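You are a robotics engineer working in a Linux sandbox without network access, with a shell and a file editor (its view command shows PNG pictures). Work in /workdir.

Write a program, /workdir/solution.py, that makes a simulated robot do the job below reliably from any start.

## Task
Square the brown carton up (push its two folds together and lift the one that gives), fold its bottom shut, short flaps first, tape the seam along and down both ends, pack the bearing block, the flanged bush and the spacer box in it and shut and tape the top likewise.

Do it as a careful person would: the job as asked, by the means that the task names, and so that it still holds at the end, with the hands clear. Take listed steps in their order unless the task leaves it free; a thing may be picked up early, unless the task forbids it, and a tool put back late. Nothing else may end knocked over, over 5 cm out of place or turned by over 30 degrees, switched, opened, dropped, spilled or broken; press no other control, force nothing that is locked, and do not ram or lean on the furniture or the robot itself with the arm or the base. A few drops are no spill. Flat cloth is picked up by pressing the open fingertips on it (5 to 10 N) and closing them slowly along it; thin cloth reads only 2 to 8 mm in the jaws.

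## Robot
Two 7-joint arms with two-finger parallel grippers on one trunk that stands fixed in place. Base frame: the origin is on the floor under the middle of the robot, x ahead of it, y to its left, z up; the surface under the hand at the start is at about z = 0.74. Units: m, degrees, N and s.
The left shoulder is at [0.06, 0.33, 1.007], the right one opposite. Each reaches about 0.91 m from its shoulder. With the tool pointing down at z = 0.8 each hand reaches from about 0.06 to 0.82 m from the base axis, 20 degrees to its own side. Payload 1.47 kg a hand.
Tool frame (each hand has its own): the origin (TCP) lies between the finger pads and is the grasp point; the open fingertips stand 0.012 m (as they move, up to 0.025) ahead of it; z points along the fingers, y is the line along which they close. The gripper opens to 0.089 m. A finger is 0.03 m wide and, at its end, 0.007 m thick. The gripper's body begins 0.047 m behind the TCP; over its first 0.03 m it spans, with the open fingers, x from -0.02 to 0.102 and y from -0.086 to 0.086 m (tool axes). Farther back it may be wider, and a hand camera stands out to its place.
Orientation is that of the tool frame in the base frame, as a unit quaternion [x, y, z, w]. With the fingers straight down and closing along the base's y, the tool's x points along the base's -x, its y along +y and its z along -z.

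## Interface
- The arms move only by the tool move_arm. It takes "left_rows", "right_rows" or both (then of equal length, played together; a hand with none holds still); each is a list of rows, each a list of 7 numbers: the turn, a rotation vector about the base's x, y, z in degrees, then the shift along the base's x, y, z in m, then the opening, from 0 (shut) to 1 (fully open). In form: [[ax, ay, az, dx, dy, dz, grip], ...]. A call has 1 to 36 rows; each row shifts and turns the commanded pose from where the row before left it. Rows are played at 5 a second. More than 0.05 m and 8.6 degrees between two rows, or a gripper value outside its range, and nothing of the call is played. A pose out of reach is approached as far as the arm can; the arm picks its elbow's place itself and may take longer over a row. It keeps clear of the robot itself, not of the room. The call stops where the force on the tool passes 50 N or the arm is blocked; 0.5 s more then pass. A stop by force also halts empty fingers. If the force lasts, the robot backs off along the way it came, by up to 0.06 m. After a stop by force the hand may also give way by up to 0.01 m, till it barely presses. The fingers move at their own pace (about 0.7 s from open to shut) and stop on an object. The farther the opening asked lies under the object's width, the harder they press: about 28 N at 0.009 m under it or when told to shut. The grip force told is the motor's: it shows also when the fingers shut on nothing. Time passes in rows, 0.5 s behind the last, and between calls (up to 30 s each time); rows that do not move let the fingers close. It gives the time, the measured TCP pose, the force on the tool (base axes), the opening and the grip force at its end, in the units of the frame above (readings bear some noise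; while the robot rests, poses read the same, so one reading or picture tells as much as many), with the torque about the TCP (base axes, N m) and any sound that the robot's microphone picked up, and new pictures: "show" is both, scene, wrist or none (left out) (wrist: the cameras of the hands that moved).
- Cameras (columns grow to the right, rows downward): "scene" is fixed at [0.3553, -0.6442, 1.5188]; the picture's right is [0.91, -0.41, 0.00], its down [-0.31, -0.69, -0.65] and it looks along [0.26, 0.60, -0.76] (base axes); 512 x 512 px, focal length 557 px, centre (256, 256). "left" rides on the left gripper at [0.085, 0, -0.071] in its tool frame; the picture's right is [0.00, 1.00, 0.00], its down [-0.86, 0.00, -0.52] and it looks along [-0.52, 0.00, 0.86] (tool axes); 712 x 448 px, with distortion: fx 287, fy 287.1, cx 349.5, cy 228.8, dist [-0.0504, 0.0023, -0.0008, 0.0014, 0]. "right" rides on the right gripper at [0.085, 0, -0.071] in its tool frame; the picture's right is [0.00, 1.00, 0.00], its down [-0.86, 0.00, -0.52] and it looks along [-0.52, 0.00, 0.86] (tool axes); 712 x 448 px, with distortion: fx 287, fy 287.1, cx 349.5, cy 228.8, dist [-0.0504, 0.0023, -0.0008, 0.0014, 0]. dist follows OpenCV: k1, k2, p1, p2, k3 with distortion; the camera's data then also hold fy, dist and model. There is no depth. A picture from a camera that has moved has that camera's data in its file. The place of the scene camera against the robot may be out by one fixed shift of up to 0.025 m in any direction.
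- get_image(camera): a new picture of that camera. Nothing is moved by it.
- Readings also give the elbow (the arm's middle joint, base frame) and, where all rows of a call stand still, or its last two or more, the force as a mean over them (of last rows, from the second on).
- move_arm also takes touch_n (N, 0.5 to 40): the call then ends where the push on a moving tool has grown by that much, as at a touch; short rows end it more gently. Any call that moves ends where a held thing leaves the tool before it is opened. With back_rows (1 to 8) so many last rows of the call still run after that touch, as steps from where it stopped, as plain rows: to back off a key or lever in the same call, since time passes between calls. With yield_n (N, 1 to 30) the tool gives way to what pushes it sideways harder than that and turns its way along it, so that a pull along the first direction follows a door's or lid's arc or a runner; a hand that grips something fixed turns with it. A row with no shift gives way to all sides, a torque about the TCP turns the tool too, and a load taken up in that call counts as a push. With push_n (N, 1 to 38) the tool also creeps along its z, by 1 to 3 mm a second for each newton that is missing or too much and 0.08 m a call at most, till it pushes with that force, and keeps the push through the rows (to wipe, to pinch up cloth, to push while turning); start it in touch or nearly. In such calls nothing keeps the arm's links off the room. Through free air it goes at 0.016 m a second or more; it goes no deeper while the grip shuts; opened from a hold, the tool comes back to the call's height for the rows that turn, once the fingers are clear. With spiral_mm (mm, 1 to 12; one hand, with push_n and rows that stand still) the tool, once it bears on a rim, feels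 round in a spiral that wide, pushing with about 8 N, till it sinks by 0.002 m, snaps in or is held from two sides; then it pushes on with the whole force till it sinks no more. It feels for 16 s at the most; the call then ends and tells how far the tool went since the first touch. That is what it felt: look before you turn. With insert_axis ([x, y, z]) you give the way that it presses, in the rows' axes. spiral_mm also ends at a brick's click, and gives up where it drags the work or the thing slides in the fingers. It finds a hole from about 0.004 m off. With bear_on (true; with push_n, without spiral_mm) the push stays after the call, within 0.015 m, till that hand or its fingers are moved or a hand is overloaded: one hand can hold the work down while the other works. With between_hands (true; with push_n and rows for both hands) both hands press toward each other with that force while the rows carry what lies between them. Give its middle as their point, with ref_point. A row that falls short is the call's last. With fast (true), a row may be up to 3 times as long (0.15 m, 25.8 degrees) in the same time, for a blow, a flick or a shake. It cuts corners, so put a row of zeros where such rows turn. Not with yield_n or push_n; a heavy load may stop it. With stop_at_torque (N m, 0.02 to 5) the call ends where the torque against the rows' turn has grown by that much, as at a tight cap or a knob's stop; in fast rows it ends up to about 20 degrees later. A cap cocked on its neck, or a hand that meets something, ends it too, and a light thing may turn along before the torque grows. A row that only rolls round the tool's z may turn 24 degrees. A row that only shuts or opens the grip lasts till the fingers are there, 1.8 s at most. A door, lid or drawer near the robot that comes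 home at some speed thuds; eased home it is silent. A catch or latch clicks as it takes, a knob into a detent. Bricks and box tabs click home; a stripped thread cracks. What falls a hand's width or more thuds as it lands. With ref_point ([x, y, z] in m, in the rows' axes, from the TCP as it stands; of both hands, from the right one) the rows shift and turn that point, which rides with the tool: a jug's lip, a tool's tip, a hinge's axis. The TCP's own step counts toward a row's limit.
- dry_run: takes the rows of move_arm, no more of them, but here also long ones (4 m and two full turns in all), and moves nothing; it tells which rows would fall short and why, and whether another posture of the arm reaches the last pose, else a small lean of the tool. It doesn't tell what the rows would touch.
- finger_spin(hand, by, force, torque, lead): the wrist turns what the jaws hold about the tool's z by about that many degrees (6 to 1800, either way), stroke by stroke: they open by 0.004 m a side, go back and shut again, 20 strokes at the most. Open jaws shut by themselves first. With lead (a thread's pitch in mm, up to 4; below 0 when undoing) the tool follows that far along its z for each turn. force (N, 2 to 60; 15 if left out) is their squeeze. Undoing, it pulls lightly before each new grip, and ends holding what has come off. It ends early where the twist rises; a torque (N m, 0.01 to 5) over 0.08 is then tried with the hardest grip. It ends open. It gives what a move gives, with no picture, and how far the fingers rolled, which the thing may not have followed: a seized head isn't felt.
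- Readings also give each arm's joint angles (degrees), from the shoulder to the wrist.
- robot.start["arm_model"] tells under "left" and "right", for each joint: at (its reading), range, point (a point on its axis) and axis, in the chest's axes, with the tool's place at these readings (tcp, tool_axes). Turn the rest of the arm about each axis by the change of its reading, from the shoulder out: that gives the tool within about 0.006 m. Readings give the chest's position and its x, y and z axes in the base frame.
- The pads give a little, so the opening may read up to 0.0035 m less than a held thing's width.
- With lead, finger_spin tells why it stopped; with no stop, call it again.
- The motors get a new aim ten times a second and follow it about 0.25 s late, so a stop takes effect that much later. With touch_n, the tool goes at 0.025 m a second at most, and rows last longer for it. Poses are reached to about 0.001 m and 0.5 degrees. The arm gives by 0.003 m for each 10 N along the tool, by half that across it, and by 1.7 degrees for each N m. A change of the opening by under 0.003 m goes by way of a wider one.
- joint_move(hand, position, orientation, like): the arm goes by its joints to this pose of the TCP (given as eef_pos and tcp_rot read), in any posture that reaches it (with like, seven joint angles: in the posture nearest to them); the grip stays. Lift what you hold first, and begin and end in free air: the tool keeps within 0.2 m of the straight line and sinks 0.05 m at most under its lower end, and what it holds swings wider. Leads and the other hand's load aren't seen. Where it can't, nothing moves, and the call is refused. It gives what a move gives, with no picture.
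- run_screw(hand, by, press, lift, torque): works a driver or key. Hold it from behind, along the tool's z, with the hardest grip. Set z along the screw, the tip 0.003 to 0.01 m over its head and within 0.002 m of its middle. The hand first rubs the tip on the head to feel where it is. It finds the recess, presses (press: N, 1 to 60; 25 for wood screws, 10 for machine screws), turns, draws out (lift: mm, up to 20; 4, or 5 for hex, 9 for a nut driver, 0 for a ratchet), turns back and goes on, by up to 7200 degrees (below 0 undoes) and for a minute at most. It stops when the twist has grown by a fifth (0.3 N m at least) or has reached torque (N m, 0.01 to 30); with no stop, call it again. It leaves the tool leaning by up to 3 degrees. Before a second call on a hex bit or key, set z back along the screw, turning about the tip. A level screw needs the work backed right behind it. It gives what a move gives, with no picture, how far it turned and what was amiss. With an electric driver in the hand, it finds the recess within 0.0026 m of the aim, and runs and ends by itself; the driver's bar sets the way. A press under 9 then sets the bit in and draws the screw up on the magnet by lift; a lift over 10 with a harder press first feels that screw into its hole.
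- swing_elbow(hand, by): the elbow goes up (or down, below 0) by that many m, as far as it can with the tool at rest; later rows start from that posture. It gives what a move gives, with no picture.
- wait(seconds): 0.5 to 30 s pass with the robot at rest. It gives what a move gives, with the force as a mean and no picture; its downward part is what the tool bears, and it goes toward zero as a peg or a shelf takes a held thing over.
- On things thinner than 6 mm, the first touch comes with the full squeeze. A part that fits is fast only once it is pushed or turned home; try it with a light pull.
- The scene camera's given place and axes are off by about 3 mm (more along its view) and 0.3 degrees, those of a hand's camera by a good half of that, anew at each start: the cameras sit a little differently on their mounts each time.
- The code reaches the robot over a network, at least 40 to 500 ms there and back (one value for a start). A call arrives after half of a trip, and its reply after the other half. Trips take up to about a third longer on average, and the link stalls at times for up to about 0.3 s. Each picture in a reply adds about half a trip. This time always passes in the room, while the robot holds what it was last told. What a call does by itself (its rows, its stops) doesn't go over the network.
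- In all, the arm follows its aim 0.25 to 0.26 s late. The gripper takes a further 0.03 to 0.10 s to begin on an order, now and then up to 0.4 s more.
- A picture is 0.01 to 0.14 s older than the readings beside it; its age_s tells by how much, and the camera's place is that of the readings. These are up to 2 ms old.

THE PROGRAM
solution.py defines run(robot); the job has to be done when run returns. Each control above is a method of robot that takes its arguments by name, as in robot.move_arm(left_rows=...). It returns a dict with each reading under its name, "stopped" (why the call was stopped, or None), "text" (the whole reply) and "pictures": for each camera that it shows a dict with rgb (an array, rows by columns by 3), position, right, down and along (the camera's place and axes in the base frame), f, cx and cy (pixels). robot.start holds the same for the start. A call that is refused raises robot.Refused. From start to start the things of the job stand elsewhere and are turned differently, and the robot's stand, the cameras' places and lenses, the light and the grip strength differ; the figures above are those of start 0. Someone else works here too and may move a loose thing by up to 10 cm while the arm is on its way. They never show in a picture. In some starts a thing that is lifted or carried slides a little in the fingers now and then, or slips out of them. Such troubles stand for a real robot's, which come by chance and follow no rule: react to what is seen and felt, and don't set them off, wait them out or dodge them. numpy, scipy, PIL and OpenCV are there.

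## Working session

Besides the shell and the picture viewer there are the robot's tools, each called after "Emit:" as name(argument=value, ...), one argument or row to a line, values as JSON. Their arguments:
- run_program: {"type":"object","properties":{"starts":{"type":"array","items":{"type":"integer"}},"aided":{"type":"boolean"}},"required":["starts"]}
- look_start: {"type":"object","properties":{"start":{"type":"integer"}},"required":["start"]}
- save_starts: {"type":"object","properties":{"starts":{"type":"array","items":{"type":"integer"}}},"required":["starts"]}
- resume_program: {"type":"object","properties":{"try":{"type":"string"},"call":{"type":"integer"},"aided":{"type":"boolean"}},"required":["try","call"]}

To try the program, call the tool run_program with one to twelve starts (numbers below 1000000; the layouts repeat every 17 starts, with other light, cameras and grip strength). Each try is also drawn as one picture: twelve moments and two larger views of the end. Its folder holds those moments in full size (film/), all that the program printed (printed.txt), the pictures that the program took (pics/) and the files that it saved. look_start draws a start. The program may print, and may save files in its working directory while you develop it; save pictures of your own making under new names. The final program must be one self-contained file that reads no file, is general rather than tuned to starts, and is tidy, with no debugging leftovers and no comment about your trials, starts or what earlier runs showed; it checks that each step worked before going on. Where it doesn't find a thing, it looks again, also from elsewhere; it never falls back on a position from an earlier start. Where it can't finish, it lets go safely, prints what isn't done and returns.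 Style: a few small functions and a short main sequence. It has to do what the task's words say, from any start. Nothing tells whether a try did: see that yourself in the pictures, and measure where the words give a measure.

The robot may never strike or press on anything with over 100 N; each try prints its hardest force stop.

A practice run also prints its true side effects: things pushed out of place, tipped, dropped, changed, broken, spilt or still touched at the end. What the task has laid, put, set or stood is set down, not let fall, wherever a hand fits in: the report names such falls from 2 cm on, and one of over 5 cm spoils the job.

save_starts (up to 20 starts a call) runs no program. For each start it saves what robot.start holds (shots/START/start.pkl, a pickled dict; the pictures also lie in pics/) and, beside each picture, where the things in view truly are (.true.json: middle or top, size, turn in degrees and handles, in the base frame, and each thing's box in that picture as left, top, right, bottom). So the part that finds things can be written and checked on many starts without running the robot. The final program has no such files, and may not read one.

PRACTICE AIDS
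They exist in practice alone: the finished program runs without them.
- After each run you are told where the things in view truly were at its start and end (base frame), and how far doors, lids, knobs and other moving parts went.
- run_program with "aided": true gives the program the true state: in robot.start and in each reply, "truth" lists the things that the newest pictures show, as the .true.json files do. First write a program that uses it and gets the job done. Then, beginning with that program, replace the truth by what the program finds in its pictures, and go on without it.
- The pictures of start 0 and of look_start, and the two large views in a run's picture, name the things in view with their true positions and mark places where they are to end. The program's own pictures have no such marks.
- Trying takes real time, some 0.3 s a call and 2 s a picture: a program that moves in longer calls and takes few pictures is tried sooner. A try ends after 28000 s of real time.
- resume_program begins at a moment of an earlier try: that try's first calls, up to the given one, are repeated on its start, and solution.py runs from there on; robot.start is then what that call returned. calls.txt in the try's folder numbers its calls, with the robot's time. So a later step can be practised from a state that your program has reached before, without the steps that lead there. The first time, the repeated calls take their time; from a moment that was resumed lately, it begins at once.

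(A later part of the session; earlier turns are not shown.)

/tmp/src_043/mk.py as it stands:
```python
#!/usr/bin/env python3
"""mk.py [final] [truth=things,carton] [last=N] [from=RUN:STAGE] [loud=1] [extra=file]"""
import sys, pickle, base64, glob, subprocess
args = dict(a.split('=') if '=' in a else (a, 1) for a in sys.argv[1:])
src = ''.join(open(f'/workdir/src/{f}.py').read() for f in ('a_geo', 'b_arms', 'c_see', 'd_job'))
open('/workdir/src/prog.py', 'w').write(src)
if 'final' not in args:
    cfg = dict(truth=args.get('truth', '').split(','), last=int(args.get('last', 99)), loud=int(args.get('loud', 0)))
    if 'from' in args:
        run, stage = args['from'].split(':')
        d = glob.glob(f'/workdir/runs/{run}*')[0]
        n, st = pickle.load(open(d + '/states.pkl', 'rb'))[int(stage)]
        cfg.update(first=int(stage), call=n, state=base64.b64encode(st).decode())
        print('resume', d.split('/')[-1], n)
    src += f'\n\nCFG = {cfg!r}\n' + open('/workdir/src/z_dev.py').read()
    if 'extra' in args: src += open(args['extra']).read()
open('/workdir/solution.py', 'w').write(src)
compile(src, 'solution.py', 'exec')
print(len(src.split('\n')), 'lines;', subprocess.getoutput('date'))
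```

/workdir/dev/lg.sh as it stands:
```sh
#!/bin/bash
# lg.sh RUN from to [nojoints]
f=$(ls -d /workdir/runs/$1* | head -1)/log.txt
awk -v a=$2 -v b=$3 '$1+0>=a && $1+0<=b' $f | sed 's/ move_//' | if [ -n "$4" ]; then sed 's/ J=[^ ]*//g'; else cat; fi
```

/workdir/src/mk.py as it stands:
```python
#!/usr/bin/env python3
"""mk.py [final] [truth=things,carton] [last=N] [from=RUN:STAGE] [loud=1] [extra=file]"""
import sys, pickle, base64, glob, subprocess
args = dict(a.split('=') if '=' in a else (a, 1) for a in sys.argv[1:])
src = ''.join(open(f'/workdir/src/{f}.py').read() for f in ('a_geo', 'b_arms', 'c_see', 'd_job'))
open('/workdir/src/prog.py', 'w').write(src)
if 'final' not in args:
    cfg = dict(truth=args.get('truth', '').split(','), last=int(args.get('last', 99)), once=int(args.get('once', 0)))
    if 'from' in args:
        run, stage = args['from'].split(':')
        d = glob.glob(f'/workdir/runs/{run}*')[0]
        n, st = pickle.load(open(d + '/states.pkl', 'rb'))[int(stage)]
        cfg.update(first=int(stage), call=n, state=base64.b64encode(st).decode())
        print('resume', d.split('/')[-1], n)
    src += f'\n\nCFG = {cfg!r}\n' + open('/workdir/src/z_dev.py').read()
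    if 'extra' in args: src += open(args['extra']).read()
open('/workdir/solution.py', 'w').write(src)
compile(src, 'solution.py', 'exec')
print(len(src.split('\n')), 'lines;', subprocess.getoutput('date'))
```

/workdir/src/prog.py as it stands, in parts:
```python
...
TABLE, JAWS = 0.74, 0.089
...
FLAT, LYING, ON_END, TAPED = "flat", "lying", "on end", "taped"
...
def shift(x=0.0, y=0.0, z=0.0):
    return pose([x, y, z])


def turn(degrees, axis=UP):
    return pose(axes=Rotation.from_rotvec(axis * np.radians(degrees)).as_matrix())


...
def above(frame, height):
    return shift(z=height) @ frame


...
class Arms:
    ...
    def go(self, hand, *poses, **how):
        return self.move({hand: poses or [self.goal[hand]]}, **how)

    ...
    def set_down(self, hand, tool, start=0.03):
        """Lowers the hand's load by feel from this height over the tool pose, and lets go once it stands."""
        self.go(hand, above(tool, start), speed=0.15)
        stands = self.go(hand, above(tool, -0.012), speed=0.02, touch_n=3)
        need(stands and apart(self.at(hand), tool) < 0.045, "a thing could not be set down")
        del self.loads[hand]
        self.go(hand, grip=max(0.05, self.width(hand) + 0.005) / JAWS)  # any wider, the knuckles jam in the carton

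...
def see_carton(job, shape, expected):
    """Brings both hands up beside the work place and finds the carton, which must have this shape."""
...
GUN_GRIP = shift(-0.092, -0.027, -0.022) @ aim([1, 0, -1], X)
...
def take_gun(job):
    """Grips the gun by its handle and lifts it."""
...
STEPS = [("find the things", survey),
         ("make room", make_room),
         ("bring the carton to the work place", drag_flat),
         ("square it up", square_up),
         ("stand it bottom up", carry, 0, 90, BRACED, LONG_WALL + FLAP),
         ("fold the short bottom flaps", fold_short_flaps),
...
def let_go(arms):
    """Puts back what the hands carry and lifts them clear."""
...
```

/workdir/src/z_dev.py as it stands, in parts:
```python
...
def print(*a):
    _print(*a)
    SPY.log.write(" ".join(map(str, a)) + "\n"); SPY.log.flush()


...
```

```bash
cd /workdir; grep -n "turn_over\|set_down" runs/059_start35/log.txt | sed 's/ J=[^ ]*//g; s/ move_//' | cut -c1-200 | head -70; grep "  see 5[0-4]" runs/059_start35/log.txt
```

```text
12:215 t=479 turn_over:853/move_gun:838 |r p=[0.745,-0.514,0.892] e=[177,12,-101],2 F=[-1.0,0.5,-4.4] w=22.0/22.5 ERR ERR TEXT ['right hand out of reach, approached as far as the arm can: row 6 (row 6
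13:216 t=480 wait turn_over:853/move_gun:838 |r p=[0.745,-0.515,0.892] e=[0,0,0],0 F=[0.0,-0.0,-4.2] w=22.0/23.1
14:217 t=481 turn_over:853/move_gun:838 |l p=[0.549,0.21,1.109] e=[0,0,0],0 F=[0.2,-0.2,0.3] w=88.5/0.1 |r p=[0.745,-0.515,0.892] e=[0,0,0],0 F=[0.0,-0.3,-4.0] w=22.0/23.1
15:218 t=484 turn_over:853/move_gun:838 |r p=[0.57,-0.527,0.994] e=[2,0,1],0 F=[-1.5,-0.1,-4.6] w=22.0/22.8
16:219 t=487 move_gun:839/set_down:225 |r p=[0.571,-0.526,0.804] e=[3,0,1],0 F=[0.3,-0.5,-4.4] w=22.0/22.6
17:220 t=490 move_gun:839/set_down:226 |r p=[0.57,-0.526,0.772] e=[0,0,0],0 F=[0.3,0.4,-3.2] w=22.0/23.4 STOP row 11 (right hand): the force on the tool changed by as mu
18:221 t=491 waitgun:839/set_down:226
19:222 t=492 move_gun:839/set_down:226 |l p=[0.549,0.21,1.109] e=[0,0,0],0 F=[0.2,-0.9,0.3] w=88.5/0.0
20:223 t=494 move_gun:839/set_down:229 |r p=[0.569,-0.525,0.771] e=[-1,0,-1],1 F=[-0.1,0.2,-0.4] w=50.7/0.0
21:224 t=496 turn_over:854/take:213 |r p=[0.523,-0.547,0.826] e=[-1,-1,0],1 F=[-0.1,0.4,0.0] w=47.3/0.0
22:225 t=499 turn_over:854/take:214 |r p=[0.525,-0.547,0.776] e=[0,0,-1],1 F=[-1.0,-0.5,0.2] w=47.3/0.1
23:226 t=500 turn_over:854/take:215 |r p=[0.524,-0.547,0.776] e=[-1,0,-1],1 F=[0.1,0.2,0.1] w=21.9/22.8
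24:227 t=502 relay:1249/turn_over:855 |r p=[0.524,-0.547,0.776] e=[-1,0,-1],1 F=[0.2,0.1,-0.1] w=21.9/13.9
25:228 t=506 relay:1249/turn_over:856 |r p=[0.637,-0.494,1.035] e=[-1,0,-1],0 F=[-0.7,0.4,-3.9] w=21.9/14.2
26:229 t=508 relay:1249/turn_over:857 |r p=[0.637,-0.494,1.036] e=[-1,0,0],0 F=[-0.1,-0.2,-4.3] w=21.9/22.3
27:230 t=515 relay:1249/turn_over:858 |r p=[0.526,-0.544,0.927] e=[-2,1,0],1 F=[0.3,0.5,-0.9] w=21.9/22.8
28:231 t=517 turn_over:859/set_down:225 |r p=[0.527,-0.543,0.806] e=[-3,1,0],1 F=[-1.2,1.4,1.9] w=21.9/23.0
29:232 t=518 turn_over:859/set_down:226 |r p=[0.526,-0.543,0.803] e=[0,0,0],0 F=[-0.7,-0.3,-0.9] w=21.9/22.4 STOP row 2 (right hand): the force on the tool changed by as muc
30:233 t=520 wait turn_over:859/set_down:226
31:234 t=521 turn_over:859/set_down:226 |l p=[0.549,0.21,1.109] e=[0,0,1],0 F=[-0.1,-0.2,0.1] w=88.5/0.0
32:235 t=522 turn_over:859/set_down:229 |r p=[0.526,-0.543,0.805] e=[0,0,1],0 F=[-0.2,0.0,-0.4] w=49.7/0.0
59:258 t=562 relay:1257/set_down:225 |r p=[0.555,-0.432,0.804] e=[0,1,1],0 F=[-0.9,-0.4,-4.3] w=21.8/23.3
60:259 t=565 relay:1257/set_down:226 |r p=[0.556,-0.433,0.773] e=[0,0,0],0 F=[-0.4,-0.2,-2.8] w=21.8/23.3 STOP row 11 (right hand): the force on the tool changed by as mu
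61:260 t=566 wait relay:1257/set_down:226 |r p=[0.555,-0.433,0.773] e=[0,0,0],0 F=[-0.1,-0.2,-3.2] w=21.8/22.8
62:261 t=567 relay:1257/set_down:226 |l p=[0.548,0.21,1.108] e=[0,0,0],0 F=[1.0,0.0,0.0] w=88.5/0.0
63:262 t=570 relay:1257/set_down:229 |r p=[0.554,-0.433,0.772] e=[-1,1,-1],0 F=[0.0,-0.1,-0.4] w=49.7/0.0
97:289 t=618 turn_over:853/move_gun:838 |r p=[0.565,-0.525,0.992] e=[-1,2,-1],0 F=[-0.6,-0.2,-3.4] w=21.9/23.1
98:290 t=621 move_gun:839/set_down:225 |r p=[0.566,-0.526,0.802] e=[-1,2,-1],0 F=[-0.8,0.1,-3.6] w=21.9/22.9
99:291 t=623 move_gun:839/set_down:226 |r p=[0.567,-0.527,0.777] e=[0,0,0],0 F=[1.1,0.4,-1.7] w=21.9/22.9 STOP row 9 (right hand): the force on the tool changed by as muc
100:292 t=624 waitgun:839/set_down:226
101:293 t=626 move_gun:839/set_down:226 |l p=[0.549,0.21,1.108] e=[0,0,0],0 F=[0.3,0.3,-0.7] w=88.5/0.1
102:294 t=627 move_gun:839/set_down:229 |r p=[0.567,-0.527,0.777] e=[0,0,0],0 F=[0.1,-0.0,-0.4] w=49.4/0.1
103:295 t=629 turn_over:854/take:213 |r p=[0.525,-0.547,0.826] e=[0,-1,-1],1 F=[-0.9,-0.1,-0.4] w=48.0/0.0
104:296 t=632 turn_over:854/take:214 |r p=[0.524,-0.547,0.777] e=[-1,-1,1],1 F=[0.0,0.5,0.5] w=48.0/0.0
105:297 t=633 turn_over:854/take:215 |r p=[0.524,-0.547,0.777] e=[-1,0,1],0 F=[-0.3,-0.3,0.3] w=22.1/22.1
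106:298 t=634 take_gun:877/turn_over:855 |r p=[0.524,-0.547,0.777] e=[-1,0,1],0 F=[-0.4,-0.3,-0.1] w=22.1/14.1
107:299 t=639 take_gun:877/turn_over:856 |r p=[0.638,-0.494,1.035] e=[-1,0,-2],0 F=[-0.3,-0.7,-4.7] w=22.1/13.4
108:300 t=640 take_gun:877/turn_over:857 |r p=[0.637,-0.493,1.035] e=[-1,0,-1],0 F=[-0.0,0.0,-4.5] w=22.1/22.4
109:301 t=648 take_gun:877/turn_over:858 |r p=[0.526,-0.545,0.928] e=[-1,1,0],2 F=[-0.6,-0.9,1.6] w=22.1/22.8
110:302 t=650 turn_over:859/set_down:225 |r p=[0.529,-0.543,0.806] e=[0,1,-1],1 F=[0.9,-0.7,-0.7] w=22.1/22.5
111:303 t=652 turn_over:859/set_down:226 |r p=[0.528,-0.543,0.788] e=[0,0,0],0 F=[-1.3,0.1,1.5] w=22.1/22.8 STOP row 6 (right hand): the force on the tool changed by as muc
112:304 t=653 wait turn_over:859/set_down:226
113:305 t=654 turn_over:859/set_down:226 |l p=[0.548,0.211,1.108] e=[0,1,0],0 F=[-0.7,0.4,0.4] w=88.5/0.0
114:306 t=656 turn_over:859/set_down:229 |r p=[0.528,-0.543,0.788] e=[0,0,0],0 F=[0.1,-0.3,-0.0] w=49.9/0.1
141:329 t=704 put_gun_back:928/set_down:225 |r p=[0.753,-0.514,0.808] e=[0,0,7],1 F=[-2.8,-0.8,5.0] w=24.3/22.9
142:330 t=705 put_gun_back:928/set_down:226 |r p=[0.753,-0.513,0.809] e=[0,0,0],0 F=[-1.0,-0.6,-1.8] w=23.9/23.2 STOP row 2 (right hand): the force on the tool changed by as muc
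143:331 t=706 wait put_gun_back:928/set_down:226
144:332 t=707 put_gun_back:928/set_down:226 |l p=[0.548,0.21,1.108] e=[0,0,0],0 F=[0.5,0.6,0.7] w=88.5/0.0
145:333 t=709 put_gun_back:928/set_down:229 |r p=[0.753,-0.512,0.808] e=[1,1,-1],0 F=[0.0,-0.1,-0.0] w=50.2/0.0
168:352 t=742 turn_over:853/move_gun:838 |r p=[0.735,-0.515,0.932] e=[167,29,-61],14 F=[0.6,-0.1,-3.7] w=22.0/22.8 ERR ERR TEXT ['right hand out of reach, approached as far as the arm can: row 8 (row 
169:353 t=743 wait turn_over:853/move_gun:838 |r p=[0.735,-0.515,0.932] e=[0,0,0],0 F=[0.1,-0.1,-4.1] w=22.0/22.6
170:354 t=744 turn_over:853/move_gun:838 |l p=[0.549,0.21,1.108] e=[0,0,0],0 F=[0.1,0.3,-0.2] w=88.5/0.1 |r p=[0.735,-0.515,0.932] e=[0,0,0],0 F=[0.0,-0.2,-4.1] w=22.0/23.3
171:355 t=746 turn_over:853/move_gun:838 |r p=[0.569,-0.542,0.993] e=[1,2,0],1 F=[0.9,0.8,-3.6] w=22.0/23.2
172:356 t=748 move_gun:839/set_down:225 |r p=[0.57,-0.544,0.805] e=[2,-1,2],1 F=[0.9,-0.1,-3.1] w=22.0/22.8
173:357 t=751 move_gun:839/set_down:226 |r p=[0.57,-0.543,0.773] e=[0,0,0],0 F=[-1.3,-0.2,-2.1] w=22.0/23.2 STOP row 10 (right hand): the force on the tool changed by as mu
174:358 t=753 waitgun:839/set_down:226 |r p=[0.57,-0.543,0.773] e=[0,0,0],0 F=[-0.4,0.0,-2.5] w=22.0/22.8
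175:359 t=754 move_gun:839/set_down:226 |l p=[0.549,0.21,1.108] e=[0,0,0],0 F=[0.2,0.1,0.7] w=88.5/0.0 |r p=[0.57,-0.543,0.773] e=[0,0,0],0 F=[-0.6,-0.2,-3.0] w=22.0/22.3
176:360 t=755 move_gun:839/set_down:229 |r p=[0.57,-0.543,0.773] e=[0,0,0],0 F=[-0.2,-0.1,-0.6] w=50.4/0.0
177:361 t=757 turn_over:854/take:213 |r p=[0.525,-0.565,0.827] e=[0,-1,0],0 F=[-0.5,-0.2,0.6] w=47.2/0.1
178:362 t=760 turn_over:854/take:214 |r p=[0.525,-0.565,0.776] e=[0,-1,0],0 F=[0.3,0.6,0.0] w=47.2/0.0
179:363 t=761 turn_over:854/take:215 |r p=[0.524,-0.565,0.776] e=[0,-1,0],0 F=[-0.2,0.1,-0.0] w=22.1/22.8
180:364 t=762 relay:1249/turn_over:855 |r p=[0.524,-0.565,0.776] e=[0,-1,0],0 F=[-0.2,0.5,0.2] w=22.1/14.4
181:365 t=767 relay:1249/turn_over:856 |r p=[0.639,-0.51,1.035] e=[1,1,-1],0 F=[0.2,0.4,-3.6] w=22.1/14.0
182:366 t=768 relay:1249/turn_over:857 |r p=[0.639,-0.511,1.036] e=[1,0,-1],0 F=[-0.2,0.1,-4.0] w=22.1/22.6
183:367 t=776 relay:1249/turn_over:858 |r p=[0.527,-0.562,0.927] e=[-1,1,0],1 F=[1.3,-0.1,0.0] w=22.1/22.7
184:368 t=779 turn_over:859/set_down:225 |r p=[0.53,-0.562,0.805] e=[0,0,-1],1 F=[1.3,0.3,0.8] w=22.1/23.6
185:369 t=780 turn_over:859/set_down:226 |r p=[0.529,-0.561,0.803] e=[0,0,0],0 F=[-0.3,0.6,0.0] w=22.1/22.6 STOP row 2 (right hand): the force on the tool changed by as muc
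186:370 t=782 wait turn_over:859/set_down:226
187:371 t=783 turn_over:859/set_down:226 |l p=[0.548,0.21,1.109] e=[0,0,0],0 F=[-0.2,0.4,-0.1] w=88.5/0.1
188:372 t=785 turn_over:859/set_down:229 |r p=[0.529,-0.561,0.804] e=[0,0,1],1 F=[-0.1,-0.1,-0.1] w=49.6/0.0
  see 524 tape gun true (0.885,-0.682,26.0) vis None None n/a [0.21, 0.13, 0.13]
  see 527 tape gun true None vis (0.885,-0.685,23.8) lie0 n/a [0.49, 0.32, 0.27]
  see 538 tape gun true (0.885,-0.682,26.0) vis (0.886,-0.684,24.5) lie0 [-0.1,-2.6,-1.5] [0.39, 0.25, 0.24]
```

```bash
cd /workdir; dev/lg.sh 059 492 510 | cut -c1-260; dev/lg.sh 059 434 440 | cut -c1-260; grep "  see \(2\|3\|4\)" runs/059_start35/log.txt | cut -c1-150
```

```text
492 t=1029 turn_over:853/move_gun:838 |r p=[0.737,-0.516,0.927] e=[169,28,-66],14 F=[-0.8,1.3,-2.7] w=21.7/22.9 J=[-13,64,-11,25,10,92,-28] ERR ERR TEXT ['right hand out of reach, approached as far as the arm can: row 8 (row 8: the arm is stretched; short by 0
493 t=1030 wait turn_over:853/move_gun:838 |r p=[0.736,-0.516,0.926] e=[0,0,0],0 F=[-0.2,0.2,-4.1] w=21.7/22.9 J=[-13,64,-11,24,10,92,-28]
494 t=1031 turn_over:853/move_gun:838 |l p=[0.549,0.21,1.108] e=[0,0,0],0 F=[0.1,-0.1,0.3] w=88.5/0.0 J=[18,-18,-12,126,37,45,-7] |r p=[0.736,-0.516,0.926] e=[0,0,0],0 F=[0.0,0.0,-3.7] w=21.7/22.9 J=[-13,64,-11,24,10,92,-28]
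495 t=1034 turn_over:853/move_gun:838 |r p=[0.569,-0.542,0.995] e=[1,2,2],0 F=[0.2,0.4,-4.3] w=21.7/23.0 J=[-17,15,-6,94,2,71,-49]
496 t=1037 move_gun:839/set_down:225 |r p=[0.57,-0.544,0.804] e=[2,-1,1],0 F=[-0.9,0.6,-3.9] w=21.7/22.8 J=[-18,28,-6,108,4,44,-51]
497 t=1040 move_gun:839/set_down:226 |r p=[0.569,-0.543,0.774] e=[0,0,0],0 F=[-0.5,-0.7,-1.5] w=21.7/23.1 J=[-18,31,-5,109,4,40,-51] STOP row 10 (right hand): the force on the tool changed by as mu
498 t=1041 waitgun:839/set_down:226
499 t=1042 move_gun:839/set_down:226 |l p=[0.548,0.211,1.108] e=[-1,0,0],0 F=[0.4,0.1,-0.1] w=88.5/0.1 J=[18,-18,-12,126,37,45,-7] |r p=[0.569,-0.543,0.774] e=[0,0,0],0 F=[-0.4,-1.1,-3.5] w=21.7/23.4 J=[-18,31,-5,109,4,40,-51]
500 t=1043 move_gun:839/set_down:229 |r p=[0.569,-0.544,0.774] e=[0,0,0],0 F=[0.1,-0.1,-0.4] w=49.4/0.0 J=[-18,31,-5,109,4,40,-51]
501 t=1045 turn_over:854/take:213 |r p=[0.524,-0.563,0.827] e=[0,1,1],0 F=[0.8,-1.2,-0.2] w=48.0/0.1 J=[-34,16,3,126,32,31,-82]
502 t=1048 turn_over:854/take:214 |r p=[0.524,-0.563,0.775] e=[-1,1,-1],0 F=[0.5,0.1,-1.1] w=48.0/0.0 J=[-35,23,6,126,37,24,-87]
503 t=1049 turn_over:854/take:215 |r p=[0.524,-0.564,0.775] e=[-1,0,-1],0 F=[0.2,-0.3,0.2] w=22.1/23.0 J=[-35,23,6,126,36,24,-87]
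504 t=1050 relay:1249/turn_over:855 |r p=[0.524,-0.563,0.775] e=[-1,1,-1],0 F=[-0.4,-1.0,0.2] w=22.1/13.7 J=[-35,23,6,126,36,24,-87]
505 t=1055 relay:1249/turn_over:856 |r p=[0.639,-0.512,1.036] e=[1,-1,-1],0 F=[1.5,-0.3,-5.0] w=22.1/13.5 J=[-24,14,2,93,16,60,-53]
506 t=1056 relay:1249/turn_over:857 |r p=[0.639,-0.512,1.036] e=[1,-1,-1],0 F=[0.0,-0.0,-4.3] w=22.1/22.7 J=[-24,14,3,93,16,60,-53]
507 t=1061 relay:1249/turn_over:858 |r p=[0.636,-0.511,1.036] e=[0,0,0],0 F=[0.2,-0.8,-0.1] w=0.0/19.4 J=[-15,11,-10,100,29,54,90] heard thud STOP row 21 (right hand): the held thing left the tool; the comm SOUND STOP
508 t=1063 wait relay:1249/turn_over:858
509 t=1064 let_go:997 |r p=[0.636,-0.511,1.036] e=[0,0,0],0 F=[-0.0,0.2,-0.1] w=26.8/0.1 J=[-15,11,-10,100,29,54,90]
510 t=1066 let_go:998 |r p=[0.636,-0.512,1.1] e=[0,-2,0],0 F=[-0.3,-0.3,0.3] w=26.8/0.0 J=[-15,10,-11,91,27,63,94]
434 t=903 turn_over:854/take:215 |r p=[0.527,-0.564,0.777] e=[2,0,1],0 F=[-0.1,-0.0,0.4] w=21.9/22.8 J=[-9,25,-21,123,52,32,-98]
435 t=904 take_gun:877/turn_over:855 |r p=[0.527,-0.564,0.777] e=[2,0,1],0 F=[-0.1,-0.4,-0.1] w=21.9/14.4 J=[-9,25,-21,123,52,32,-98]
436 t=909 take_gun:877/turn_over:856 |r p=[0.639,-0.512,1.034] e=[1,-1,-2],0 F=[0.1,-0.1,-4.1] w=21.9/14.1 J=[4,16,-30,92,27,63,-60]
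437 t=910 take_gun:877/turn_over:857 |r p=[0.639,-0.512,1.035] e=[1,-1,-2],0 F=[0.1,0.1,-4.1] w=21.9/22.8 J=[4,16,-30,92,27,63,-60]
438 t=918 take_gun:877/turn_over:858 |r p=[0.527,-0.564,0.929] e=[0,-1,2],2 F=[-1.4,-0.7,2.7] w=21.9/23.0 J=[14,5,-50,126,47,43,87]
439 t=920 turn_over:859/set_down:225 |r p=[0.53,-0.56,0.806] e=[1,2,0],1 F=[1.1,0.5,0.2] w=21.9/22.7 J=[12,26,-44,123,60,40,80]
440 t=922 turn_over:859/set_down:226 |r p=[0.53,-0.56,0.788] e=[0,0,0],0 F=[0.6,0.8,-0.1] w=21.9/22.1 J=[10,28,-42,122,63,39,78] STOP row 7 (right hand): the force on the tool changed by as muc
  see 211 tape gun true (0.823,-0.451,24.0) vis (0.826,-0.453,23.4) lie0 [1.6,-3.4,-0.6] [0.46, 0.2, 0.18]
  see 247 tape gun true None vis None None n/a [0.28, 0.28, 0.15]
  see 250 tape gun true (0.650,-0.491,25.0) vis (0.526,-0.538,23.8) lie4 [-132.6,9.9,-1.2] [0.47, 0.3, 0.22]
  see 253 tape gun true (0.650,-0.491,25.0) vis (0.528,-0.541,25.3) lie4 [-131.5,6.1,0.3] [0.35, 0.22, 0.22]
  see 275 tape gun true (0.648,-0.454,-10.0) vis None None n/a []
  see 278 tape gun true (0.648,-0.454,-10.0) vis (0.519,-0.424,-10.7) lie4 [-132.7,7.4,-0.7] [0.52, 0.3, 0.28]
  see 282 tape gun true (0.648,-0.454,-10.0) vis None None n/a [0.35, 0.21, 0.19]
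  see 285 tape gun true (0.648,-0.454,-10.0) vis (0.518,-0.424,-10.3) lie4 [-133.3,7.2,-0.3] [0.52, 0.29, 0.28]
  see 319 tape gun true (0.653,-0.454,25.0) vis (0.654,-0.457,23.8) lie0 [-0.0,-3.1,-1.2] [0.38, 0.27, 0.22]
  see 323 tape gun true (0.653,-0.454,25.0) vis (0.657,-0.456,24.1) lie0 [2.3,-3.3,-0.9] [0.52, 0.28, 0.27]
  see 336 tape gun true (0.823,-0.468,12.0) vis (0.826,-0.470,11.4) lie0 [2.7,-2.4,-0.6] [0.48, 0.28, 0.26]
  see 348 tape gun true (0.823,-0.468,12.0) vis (0.825,-0.471,11.4) lie0 [1.5,-3.5,-0.6] [0.46, 0.21, 0.21]
  see 384 tape gun true None vis None None n/a [0.27, 0.26, 0.17]
  see 387 tape gun true (0.652,-0.510,25.0) vis (0.527,-0.557,23.4) lie4 [-132.9,10.6,-1.6] [0.51, 0.3, 0.25]
  see 390 tape gun true (0.652,-0.510,25.0) vis (0.530,-0.560,24.9) lie4 [-131.8,6.2,-0.1] [0.36, 0.22, 0.22]
  see 412 tape gun true (0.615,-0.477,-100.0) vis None None n/a []
  see 415 tape gun true (0.615,-0.477,-100.0) vis (0.642,-0.349,-98.1) lie4 [-130.7,4.2,1.9] [0.5, 0.26, 0.26]
  see 419 tape gun true (0.615,-0.477,-100.0) vis None None n/a []
  see 422 tape gun true (0.615,-0.477,-100.0) vis (0.642,-0.350,-98.5) lie4 [-130.5,5.2,1.5] [0.5, 0.26, 0.25]
  see 456 tape gun true (0.651,-0.474,25.0) vis None None n/a [0.25, 0.2, 0.11]
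  see 459 tape gun true (0.651,-0.474,25.0) vis (0.653,-0.476,24.1) lie0 [0.7,-2.3,-0.9] [0.55, 0.35, 0.33]
  see 463 tape gun true (0.651,-0.474,25.0) vis (0.654,-0.475,24.5) lie0 [2.4,-2.3,-0.5] [0.52, 0.28, 0.25]
  see 476 tape gun true (0.825,-0.468,11.0) vis (0.828,-0.470,10.7) lie0 [2.2,-2.7,-0.3] [0.51, 0.28, 0.27]
  see 488 tape gun true (0.825,-0.468,11.0) vis (0.827,-0.470,10.7) lie0 [1.3,-3.0,-0.3] [0.48, 0.21, 0.18]
```

```bash
cd /workdir/src; ./mk.py from=058_start35:13 last=13 extra=x7.py; grep -n "^S1" ../runs/058_start35/log.txt
```

```text
resume 058_start35 400
1261 lines; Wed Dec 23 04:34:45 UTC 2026
1:S10 relay call 205 t=458
64:S11 back call 259 t=562
167:S12 relay call 346 t=731
230:S13 back call 400 t=836
```

Emit:
resume_program(
  try="058_start35",
  call=451,
  aided=true,
)

```text
start 35: the program ran to its end; ended at 1248 s after 218 calls; force stops 0; side effects: tape gun on the floor; picture: runs/060_start35/film.png
truly, at the start (base frame, m): brown carton middle [0.66, -0.108, 0.742], turned -90.0 degrees; bearing block middle [0.745, 0.161, 0.753], turned -142.0 degrees; brown carton inside top [0.616, -0.108, 0.818], turned -90.0 degrees; flanged bush middle [0.544, 0.131, 0.755], turned -24.0 degrees; spacer box middle [0.529, 0.208, 0.755], turned -3.0 degrees; brown carton back bottom flap middle [0.572, -0.259, 0.751], turned to 0.0 degrees (shut 90.0, open 0.0); brown carton right bottom flap middle [0.576, -0.284, 0.744], turned to -0.0 degrees (shut 90.0, open 0.0); brown carton front bottom flap middle [0.571, -0.109, 0.742], turned to 0.0 degrees (shut 90.0, open 0.0); brown carton left bottom flap middle [0.575, -0.084, 0.748], turned to 0.0 degrees (shut 90.0, open 0.0); brown carton back wall middle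 [0.661, -0.258, 0.751], turned to 178.0 degrees (shut 90.0, open 0.0); brown carton right wall middle [0.661, -0.283, 0.744], turned to 2.0 degrees (shut 90.0, open 0.0); brown carton left wall middle [0.66, -0.083, 0.748], turned to 2.0 degrees (shut 90.0, open 0.0); brown carton back top flap middle [0.75, -0.258, 0.751], turned to 0.0 degrees (shut 90.0, open 0.0); brown carton right top flap middle [0.746, -0.283, 0.744], turned to -0.0 degrees (shut 90.0, open 0.0); brown carton front top flap middle [0.749, -0.108, 0.742], turned to 0.0 degrees (shut 90.0, open 0.0); brown carton left top flap middle [0.745, -0.083, 0.748], turned to 0.0 degrees (shut 90.0, open 0.0)
truly, at the end (base frame, m): brown carton middle [0.572, -0.074, 0.866], turned -21.0 degrees; bearing block middle [0.673, 0.36, 0.753], turned -143.0 degrees; brown carton inside top [0.599, -0.003, 0.911], turned -21.0 degrees; flanged bush middle [0.553, 0.48, 0.755], turned -23.0 degrees; spacer box middle [0.532, 0.36, 0.755], turned -3.0 degrees; brown carton front bottom flap middle [0.585, -0.039, 0.917], turned to 90.2 degrees (shut 90.0, open 0.0); brown carton left bottom flap middle [0.541, 0.019, 0.913], turned to 89.9 degrees (shut 90.0, open 0.0); brown carton right bottom flap middle [0.66, -0.025, 0.913], turned to 89.9 degrees (shut 90.0, open 0.0); brown carton back bottom flap middle [0.615, 0.033, 0.917], turned to 90.2 degrees (shut 90.0, open 0.0); brown carton left wall middle [0.505, 0.033, 0.866], turned to 88.8 degrees (shut 90.0, open 0.0); brown carton back wall middle [0.629, 0.068, 0.866], turned to 91.2 degrees (shut 90.0, open 0.0); brown carton right wall middle [0.696, -0.039, 0.866], turned to 88.8 degrees (shut 90.0, open 0.0); brown carton front top flap middle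 [0.572, -0.074, 0.778], turned to 0.6 degrees (shut 90.0, open 0.0); brown carton left top flap middle [0.505, 0.033, 0.782], turned to 0.0 degrees (shut 90.0, open 0.0); brown carton back top flap middle [0.628, 0.068, 0.778], turned to 1.2 degrees (shut 90.0, open 0.0); brown carton right top flap middle [0.696, -0.039, 0.782], turned to -0.0 degrees (shut 90.0, open 0.0)
truly, parts that move: brown carton back bottom flap turns from 90 (shut) to 0 (open) degrees: 0 at the start, 0 to 90.2 on the way, 90.2 at the end; brown carton right bottom flap turns from 90 (shut) to 0 (open) degrees: -0 at the start, -0 to 89.9 on the way, 89.9 at the end; brown carton front bottom flap turns from 90 (shut) to 0 (open) degrees: 0 at the start, 0 to 90.2 on the way, 90.2 at the end; brown carton left bottom flap turns from 90 (shut) to 0 (open) degrees: 0 at the start, 0 to 89.9 on the way, 89.9 at the end; brown carton back wall turns from 90 (shut) to 0 (open) degrees: 178 at the start, 91.2 to 178 on the way, 91.2 at the end; brown carton right wall turns from 90 (shut) to 0 (open) degrees: 2 at the start, 2 to 88.8 on the way, 88.8 at the end; brown carton left wall turns from 90 (shut) to 0 (open) degrees: 2 at the start, 2 to 88.8 on the way, 88.8 at the end; brown carton back top flap turns from 90 (shut) to 0 (open) degrees: 0 at the start, 0 to 1.2 on the way, 1.2 at the end
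TROUBLE 418 back Trouble('the tape gun is not to be seen') ['put_gun_back:925', 'take_gun:872']
TROUBLE 446 back Trouble('the tape gun is not to be seen') ['put_gun_back:925', 'take_gun:872']
TROUBLE 474 back Trouble('the tape gun is not to be seen') ['put_gun_back:925', 'take_gun:872']
TROUBLE 502 back Trouble('the tape gun is not to be seen') ['put_gun_back:925', 'take_gun:872']
TROUBLE 530 back Trouble('the tape gun is not to be seen') ['put_gun_back:925', 'take_gun:872']
TROUBLE 558 back Trouble('the tape gun is not to be seen') ['put_gun_back:925', 'take_gun:872']
TROUBLE 586 back Trouble('the tape gun is not to be seen') ['put_gun_back:925', 'take_gun:872']
TROUBLE 614 back Trouble('the tape gun is not to be seen') ['put_gun_back:925', 'take_gun:872']
GAVE UP 13 back the tape gun is not to be seen
```

```bash
cd /workdir; head -5 runs/060_start35/log.txt | cut -c1-200; head -3 runs/060_start35/calls.txt; sed -n '449,456p' runs/060_start35/calls.txt; grep "  see" runs/060_start35/log.txt | head -7
```

```text
S13 back call 400 t=959
401 t=963 move_ take_gun:872/pick:546 |r p=[0.754,-0.513,0.878] e=[1,0,-3],0 F=[0.2,0.3,0.0] w=88.7/0.0 J=[-4,40,-22,89,77,41,-97]
402 t=965 move_ pick:547/locate:498 |r p=[0.754,-0.513,0.878] e=[1,0,-3],0 F=[0.0,0.1,-0.0] w=88.7/0.1 J=[-4,40,-22,89,77,41,-97]
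403 t=965 get_i pick:547/locate:498
  see 403 tape gun true None vis None None n/a []
1 4.4 s joint_move
2 8.3 s joint_move
3 9.3 s move_arm
449 956.6 s joint_move
450 957.9 s joint_move
451 958.9 s move_arm
452 963.0 s move_arm
453 964.8 s move_arm
454 965.1 s get_image
455 968.2 s move_arm
456 969.2 s move_arm
  see 403 tape gun true None vis None None n/a []
  see 406 tape gun true None vis None None n/a []
  see 409 tape gun true None vis None None n/a []
  see 412 tape gun true None vis None None n/a []
  see 415 tape gun true None vis None None n/a []
  see 418 tape gun true None vis None None n/a []
  see 418 tape gun true None vis None None n/a []
```

View /workdir/runs/060_start35/film.png

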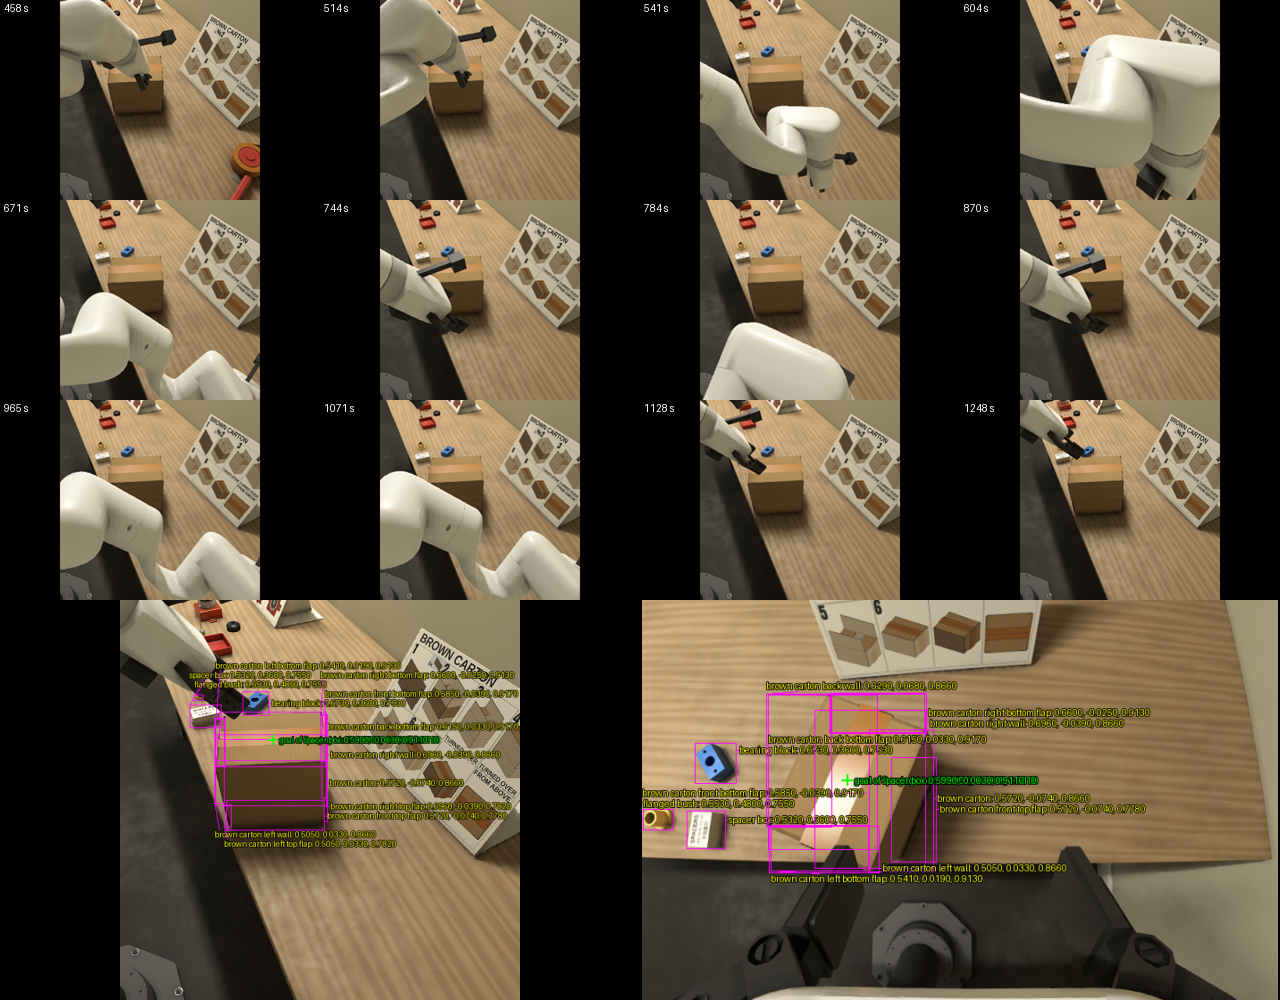

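```bash
cd /workdir/src; cat > x8.py <<'E'

def stand(job, x, y, h):
    arms = job.arms
    take_gun(job)
    gun = shift(x, y, TABLE + 0.0545) @ turn(h) @ turn(8, Y) @ turn(-90, X)
    tool = gun @ GUN_GRIP
    arms.go("right", above(tool, 0.2), speed=0.1)
    arms.set_down("right", tool)
    arms.go("right", arms.goal["right"] @ inv(GUN_GRIP) @ turn(-8) @ GUN_GRIP, speed=0.02)
    arms.go("right", arms.goal["right"] @ shift(-0.01, 0, -0.09), speed=0.03)
    arms.go("right", above(arms.goal["right"], 0.2), speed=0.1)
    see_carton(job, TAPED, job.carton)
    print("stood", SPY.n)
STEPS[10:] = [("stand", stand, 0.64, -0.5, 45), ("back", put_gun_back)]
def attempt(job, do, *arguments):
    for again in range(3):
        try:
            if again and job.shape:
                see_carton(job, job.shape, job.carton)
            do(job, *arguments)
            return None
        except (Trouble, job.arms.robot.Refused) as error:
            trouble = error
            let_go(job.arms)
    return trouble
E
./mk.py from=047_start35:10 extra=x8.py
```

```text
resume 047_start35 205
1244 lines; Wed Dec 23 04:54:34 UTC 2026
```

Emit:
resume_program(
  try="047_start35",
  call=205,
  aided=true,
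)

```text
start 35: the program ran to its end; ended at 878 s after 212 calls; force stops 0; side effects: none; picture: runs/061_start35/film.png
truly, at the start (base frame, m): brown carton middle [0.66, -0.108, 0.742], turned -90.0 degrees; bearing block middle [0.745, 0.161, 0.753], turned -142.0 degrees; brown carton inside top [0.616, -0.108, 0.818], turned -90.0 degrees; flanged bush middle [0.544, 0.131, 0.755], turned -24.0 degrees; spacer box middle [0.529, 0.208, 0.755], turned -3.0 degrees; brown carton back bottom flap middle [0.572, -0.259, 0.751], turned to 0.0 degrees (shut 90.0, open 0.0); brown carton right bottom flap middle [0.576, -0.284, 0.744], turned to -0.0 degrees (shut 90.0, open 0.0); brown carton front bottom flap middle [0.571, -0.109, 0.742], turned to 0.0 degrees (shut 90.0, open 0.0); brown carton left bottom flap middle [0.575, -0.084, 0.748], turned to 0.0 degrees (shut 90.0, open 0.0); brown carton back wall middle [0.661, -0.258, 0.751], turned to 178.0 degrees (shut 90.0, open 0.0); brown carton right wall middle [0.661, -0.283, 0.744], turned to 2.0 degrees (shut 90.0, open 0.0); brown carton left wall middle [0.66, -0.083, 0.748], turned to 2.0 degrees (shut 90.0, open 0.0); brown carton back top flap middle [0.75, -0.258, 0.751], turned to 0.0 degrees (shut 90.0, open 0.0); brown carton right top flap middle [0.746, -0.283, 0.744], turned to -0.0 degrees (shut 90.0, open 0.0); brown carton front top flap middle [0.749, -0.108, 0.742], turned to 0.0 degrees (shut 90.0, open 0.0); brown carton left top flap middle [0.745, -0.083, 0.748], turned to 0.0 degrees (shut 90.0, open 0.0)
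truly, at the end (base frame, m): brown carton middle [0.572, -0.074, 0.866], turned -21.0 degrees; bearing block middle [0.673, 0.36, 0.753], turned -143.0 degrees; brown carton inside top [0.599, -0.003, 0.911], turned -21.0 degrees; flanged bush middle [0.553, 0.48, 0.755], turned -23.0 degrees; spacer box middle [0.532, 0.36, 0.755], turned -3.0 degrees; brown carton front bottom flap middle [0.585, -0.039, 0.917], turned to 90.2 degrees (shut 90.0, open 0.0); brown carton back bottom flap middle [0.615, 0.033, 0.917], turned to 90.2 degrees (shut 90.0, open 0.0); brown carton left bottom flap middle [0.541, 0.019, 0.913], turned to 89.9 degrees (shut 90.0, open 0.0); brown carton right bottom flap middle [0.66, -0.025, 0.913], turned to 89.9 degrees (shut 90.0, open 0.0); brown carton back wall middle [0.629, 0.068, 0.866], turned to 91.2 degrees (shut 90.0, open 0.0); brown carton left wall middle [0.505, 0.033, 0.866], turned to 88.8 degrees (shut 90.0, open 0.0); brown carton right wall middle [0.696, -0.039, 0.866], turned to 88.8 degrees (shut 90.0, open 0.0); brown carton front top flap middle [0.572, -0.074, 0.778], turned to 0.6 degrees (shut 90.0, open 0.0); brown carton back top flap middle [0.628, 0.068, 0.778], turned to 1.2 degrees (shut 90.0, open 0.0); brown carton left top flap middle [0.505, 0.033, 0.782], turned to 0.0 degrees (shut 90.0, open 0.0); brown carton right top flap middle [0.696, -0.039, 0.782], turned to -0.0 degrees (shut 90.0, open 0.0)
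truly, parts that move: brown carton back bottom flap turns from 90 (shut) to 0 (open) degrees: 0 at the start, 0 to 90.2 on the way, 90.2 at the end; brown carton right bottom flap turns from 90 (shut) to 0 (open) degrees: -0 at the start, -0 to 89.9 on the way, 89.9 at the end; brown carton front bottom flap turns from 90 (shut) to 0 (open) degrees: 0 at the start, 0 to 90.2 on the way, 90.2 at the end; brown carton left bottom flap turns from 90 (shut) to 0 (open) degrees: 0 at the start, 0 to 89.9 on the way, 89.9 at the end; brown carton back wall turns from 90 (shut) to 0 (open) degrees: 178 at the start, 91.2 to 178 on the way, 91.2 at the end; brown carton right wall turns from 90 (shut) to 0 (open) degrees: 2 at the start, 2 to 88.8 on the way, 88.8 at the end; brown carton left wall turns from 90 (shut) to 0 (open) degrees: 2 at the start, 2 to 88.8 on the way, 88.8 at the end; brown carton back top flap turns from 90 (shut) to 0 (open) degrees: 0 at the start, 0 to 1.2 on the way, 1.2 at the end
TROUBLE 219 stand Trouble('a thing could not be set down') ['stand:1226', 'set_down:227']
TROUBLE 249 stand Trouble('a thing slipped out of the fingers') ['stand:1222', 'take_gun:880']
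stood 281
TROUBLE 337 back Trouble('the tape gun did not lie ready to hand') ['put_gun_back:925', 'take_gun:878']
TROUBLE 378 back Trouble('the tape gun did not lie ready to hand') ['put_gun_back:925', 'take_gun:878']
DONE call 417 t=877
```

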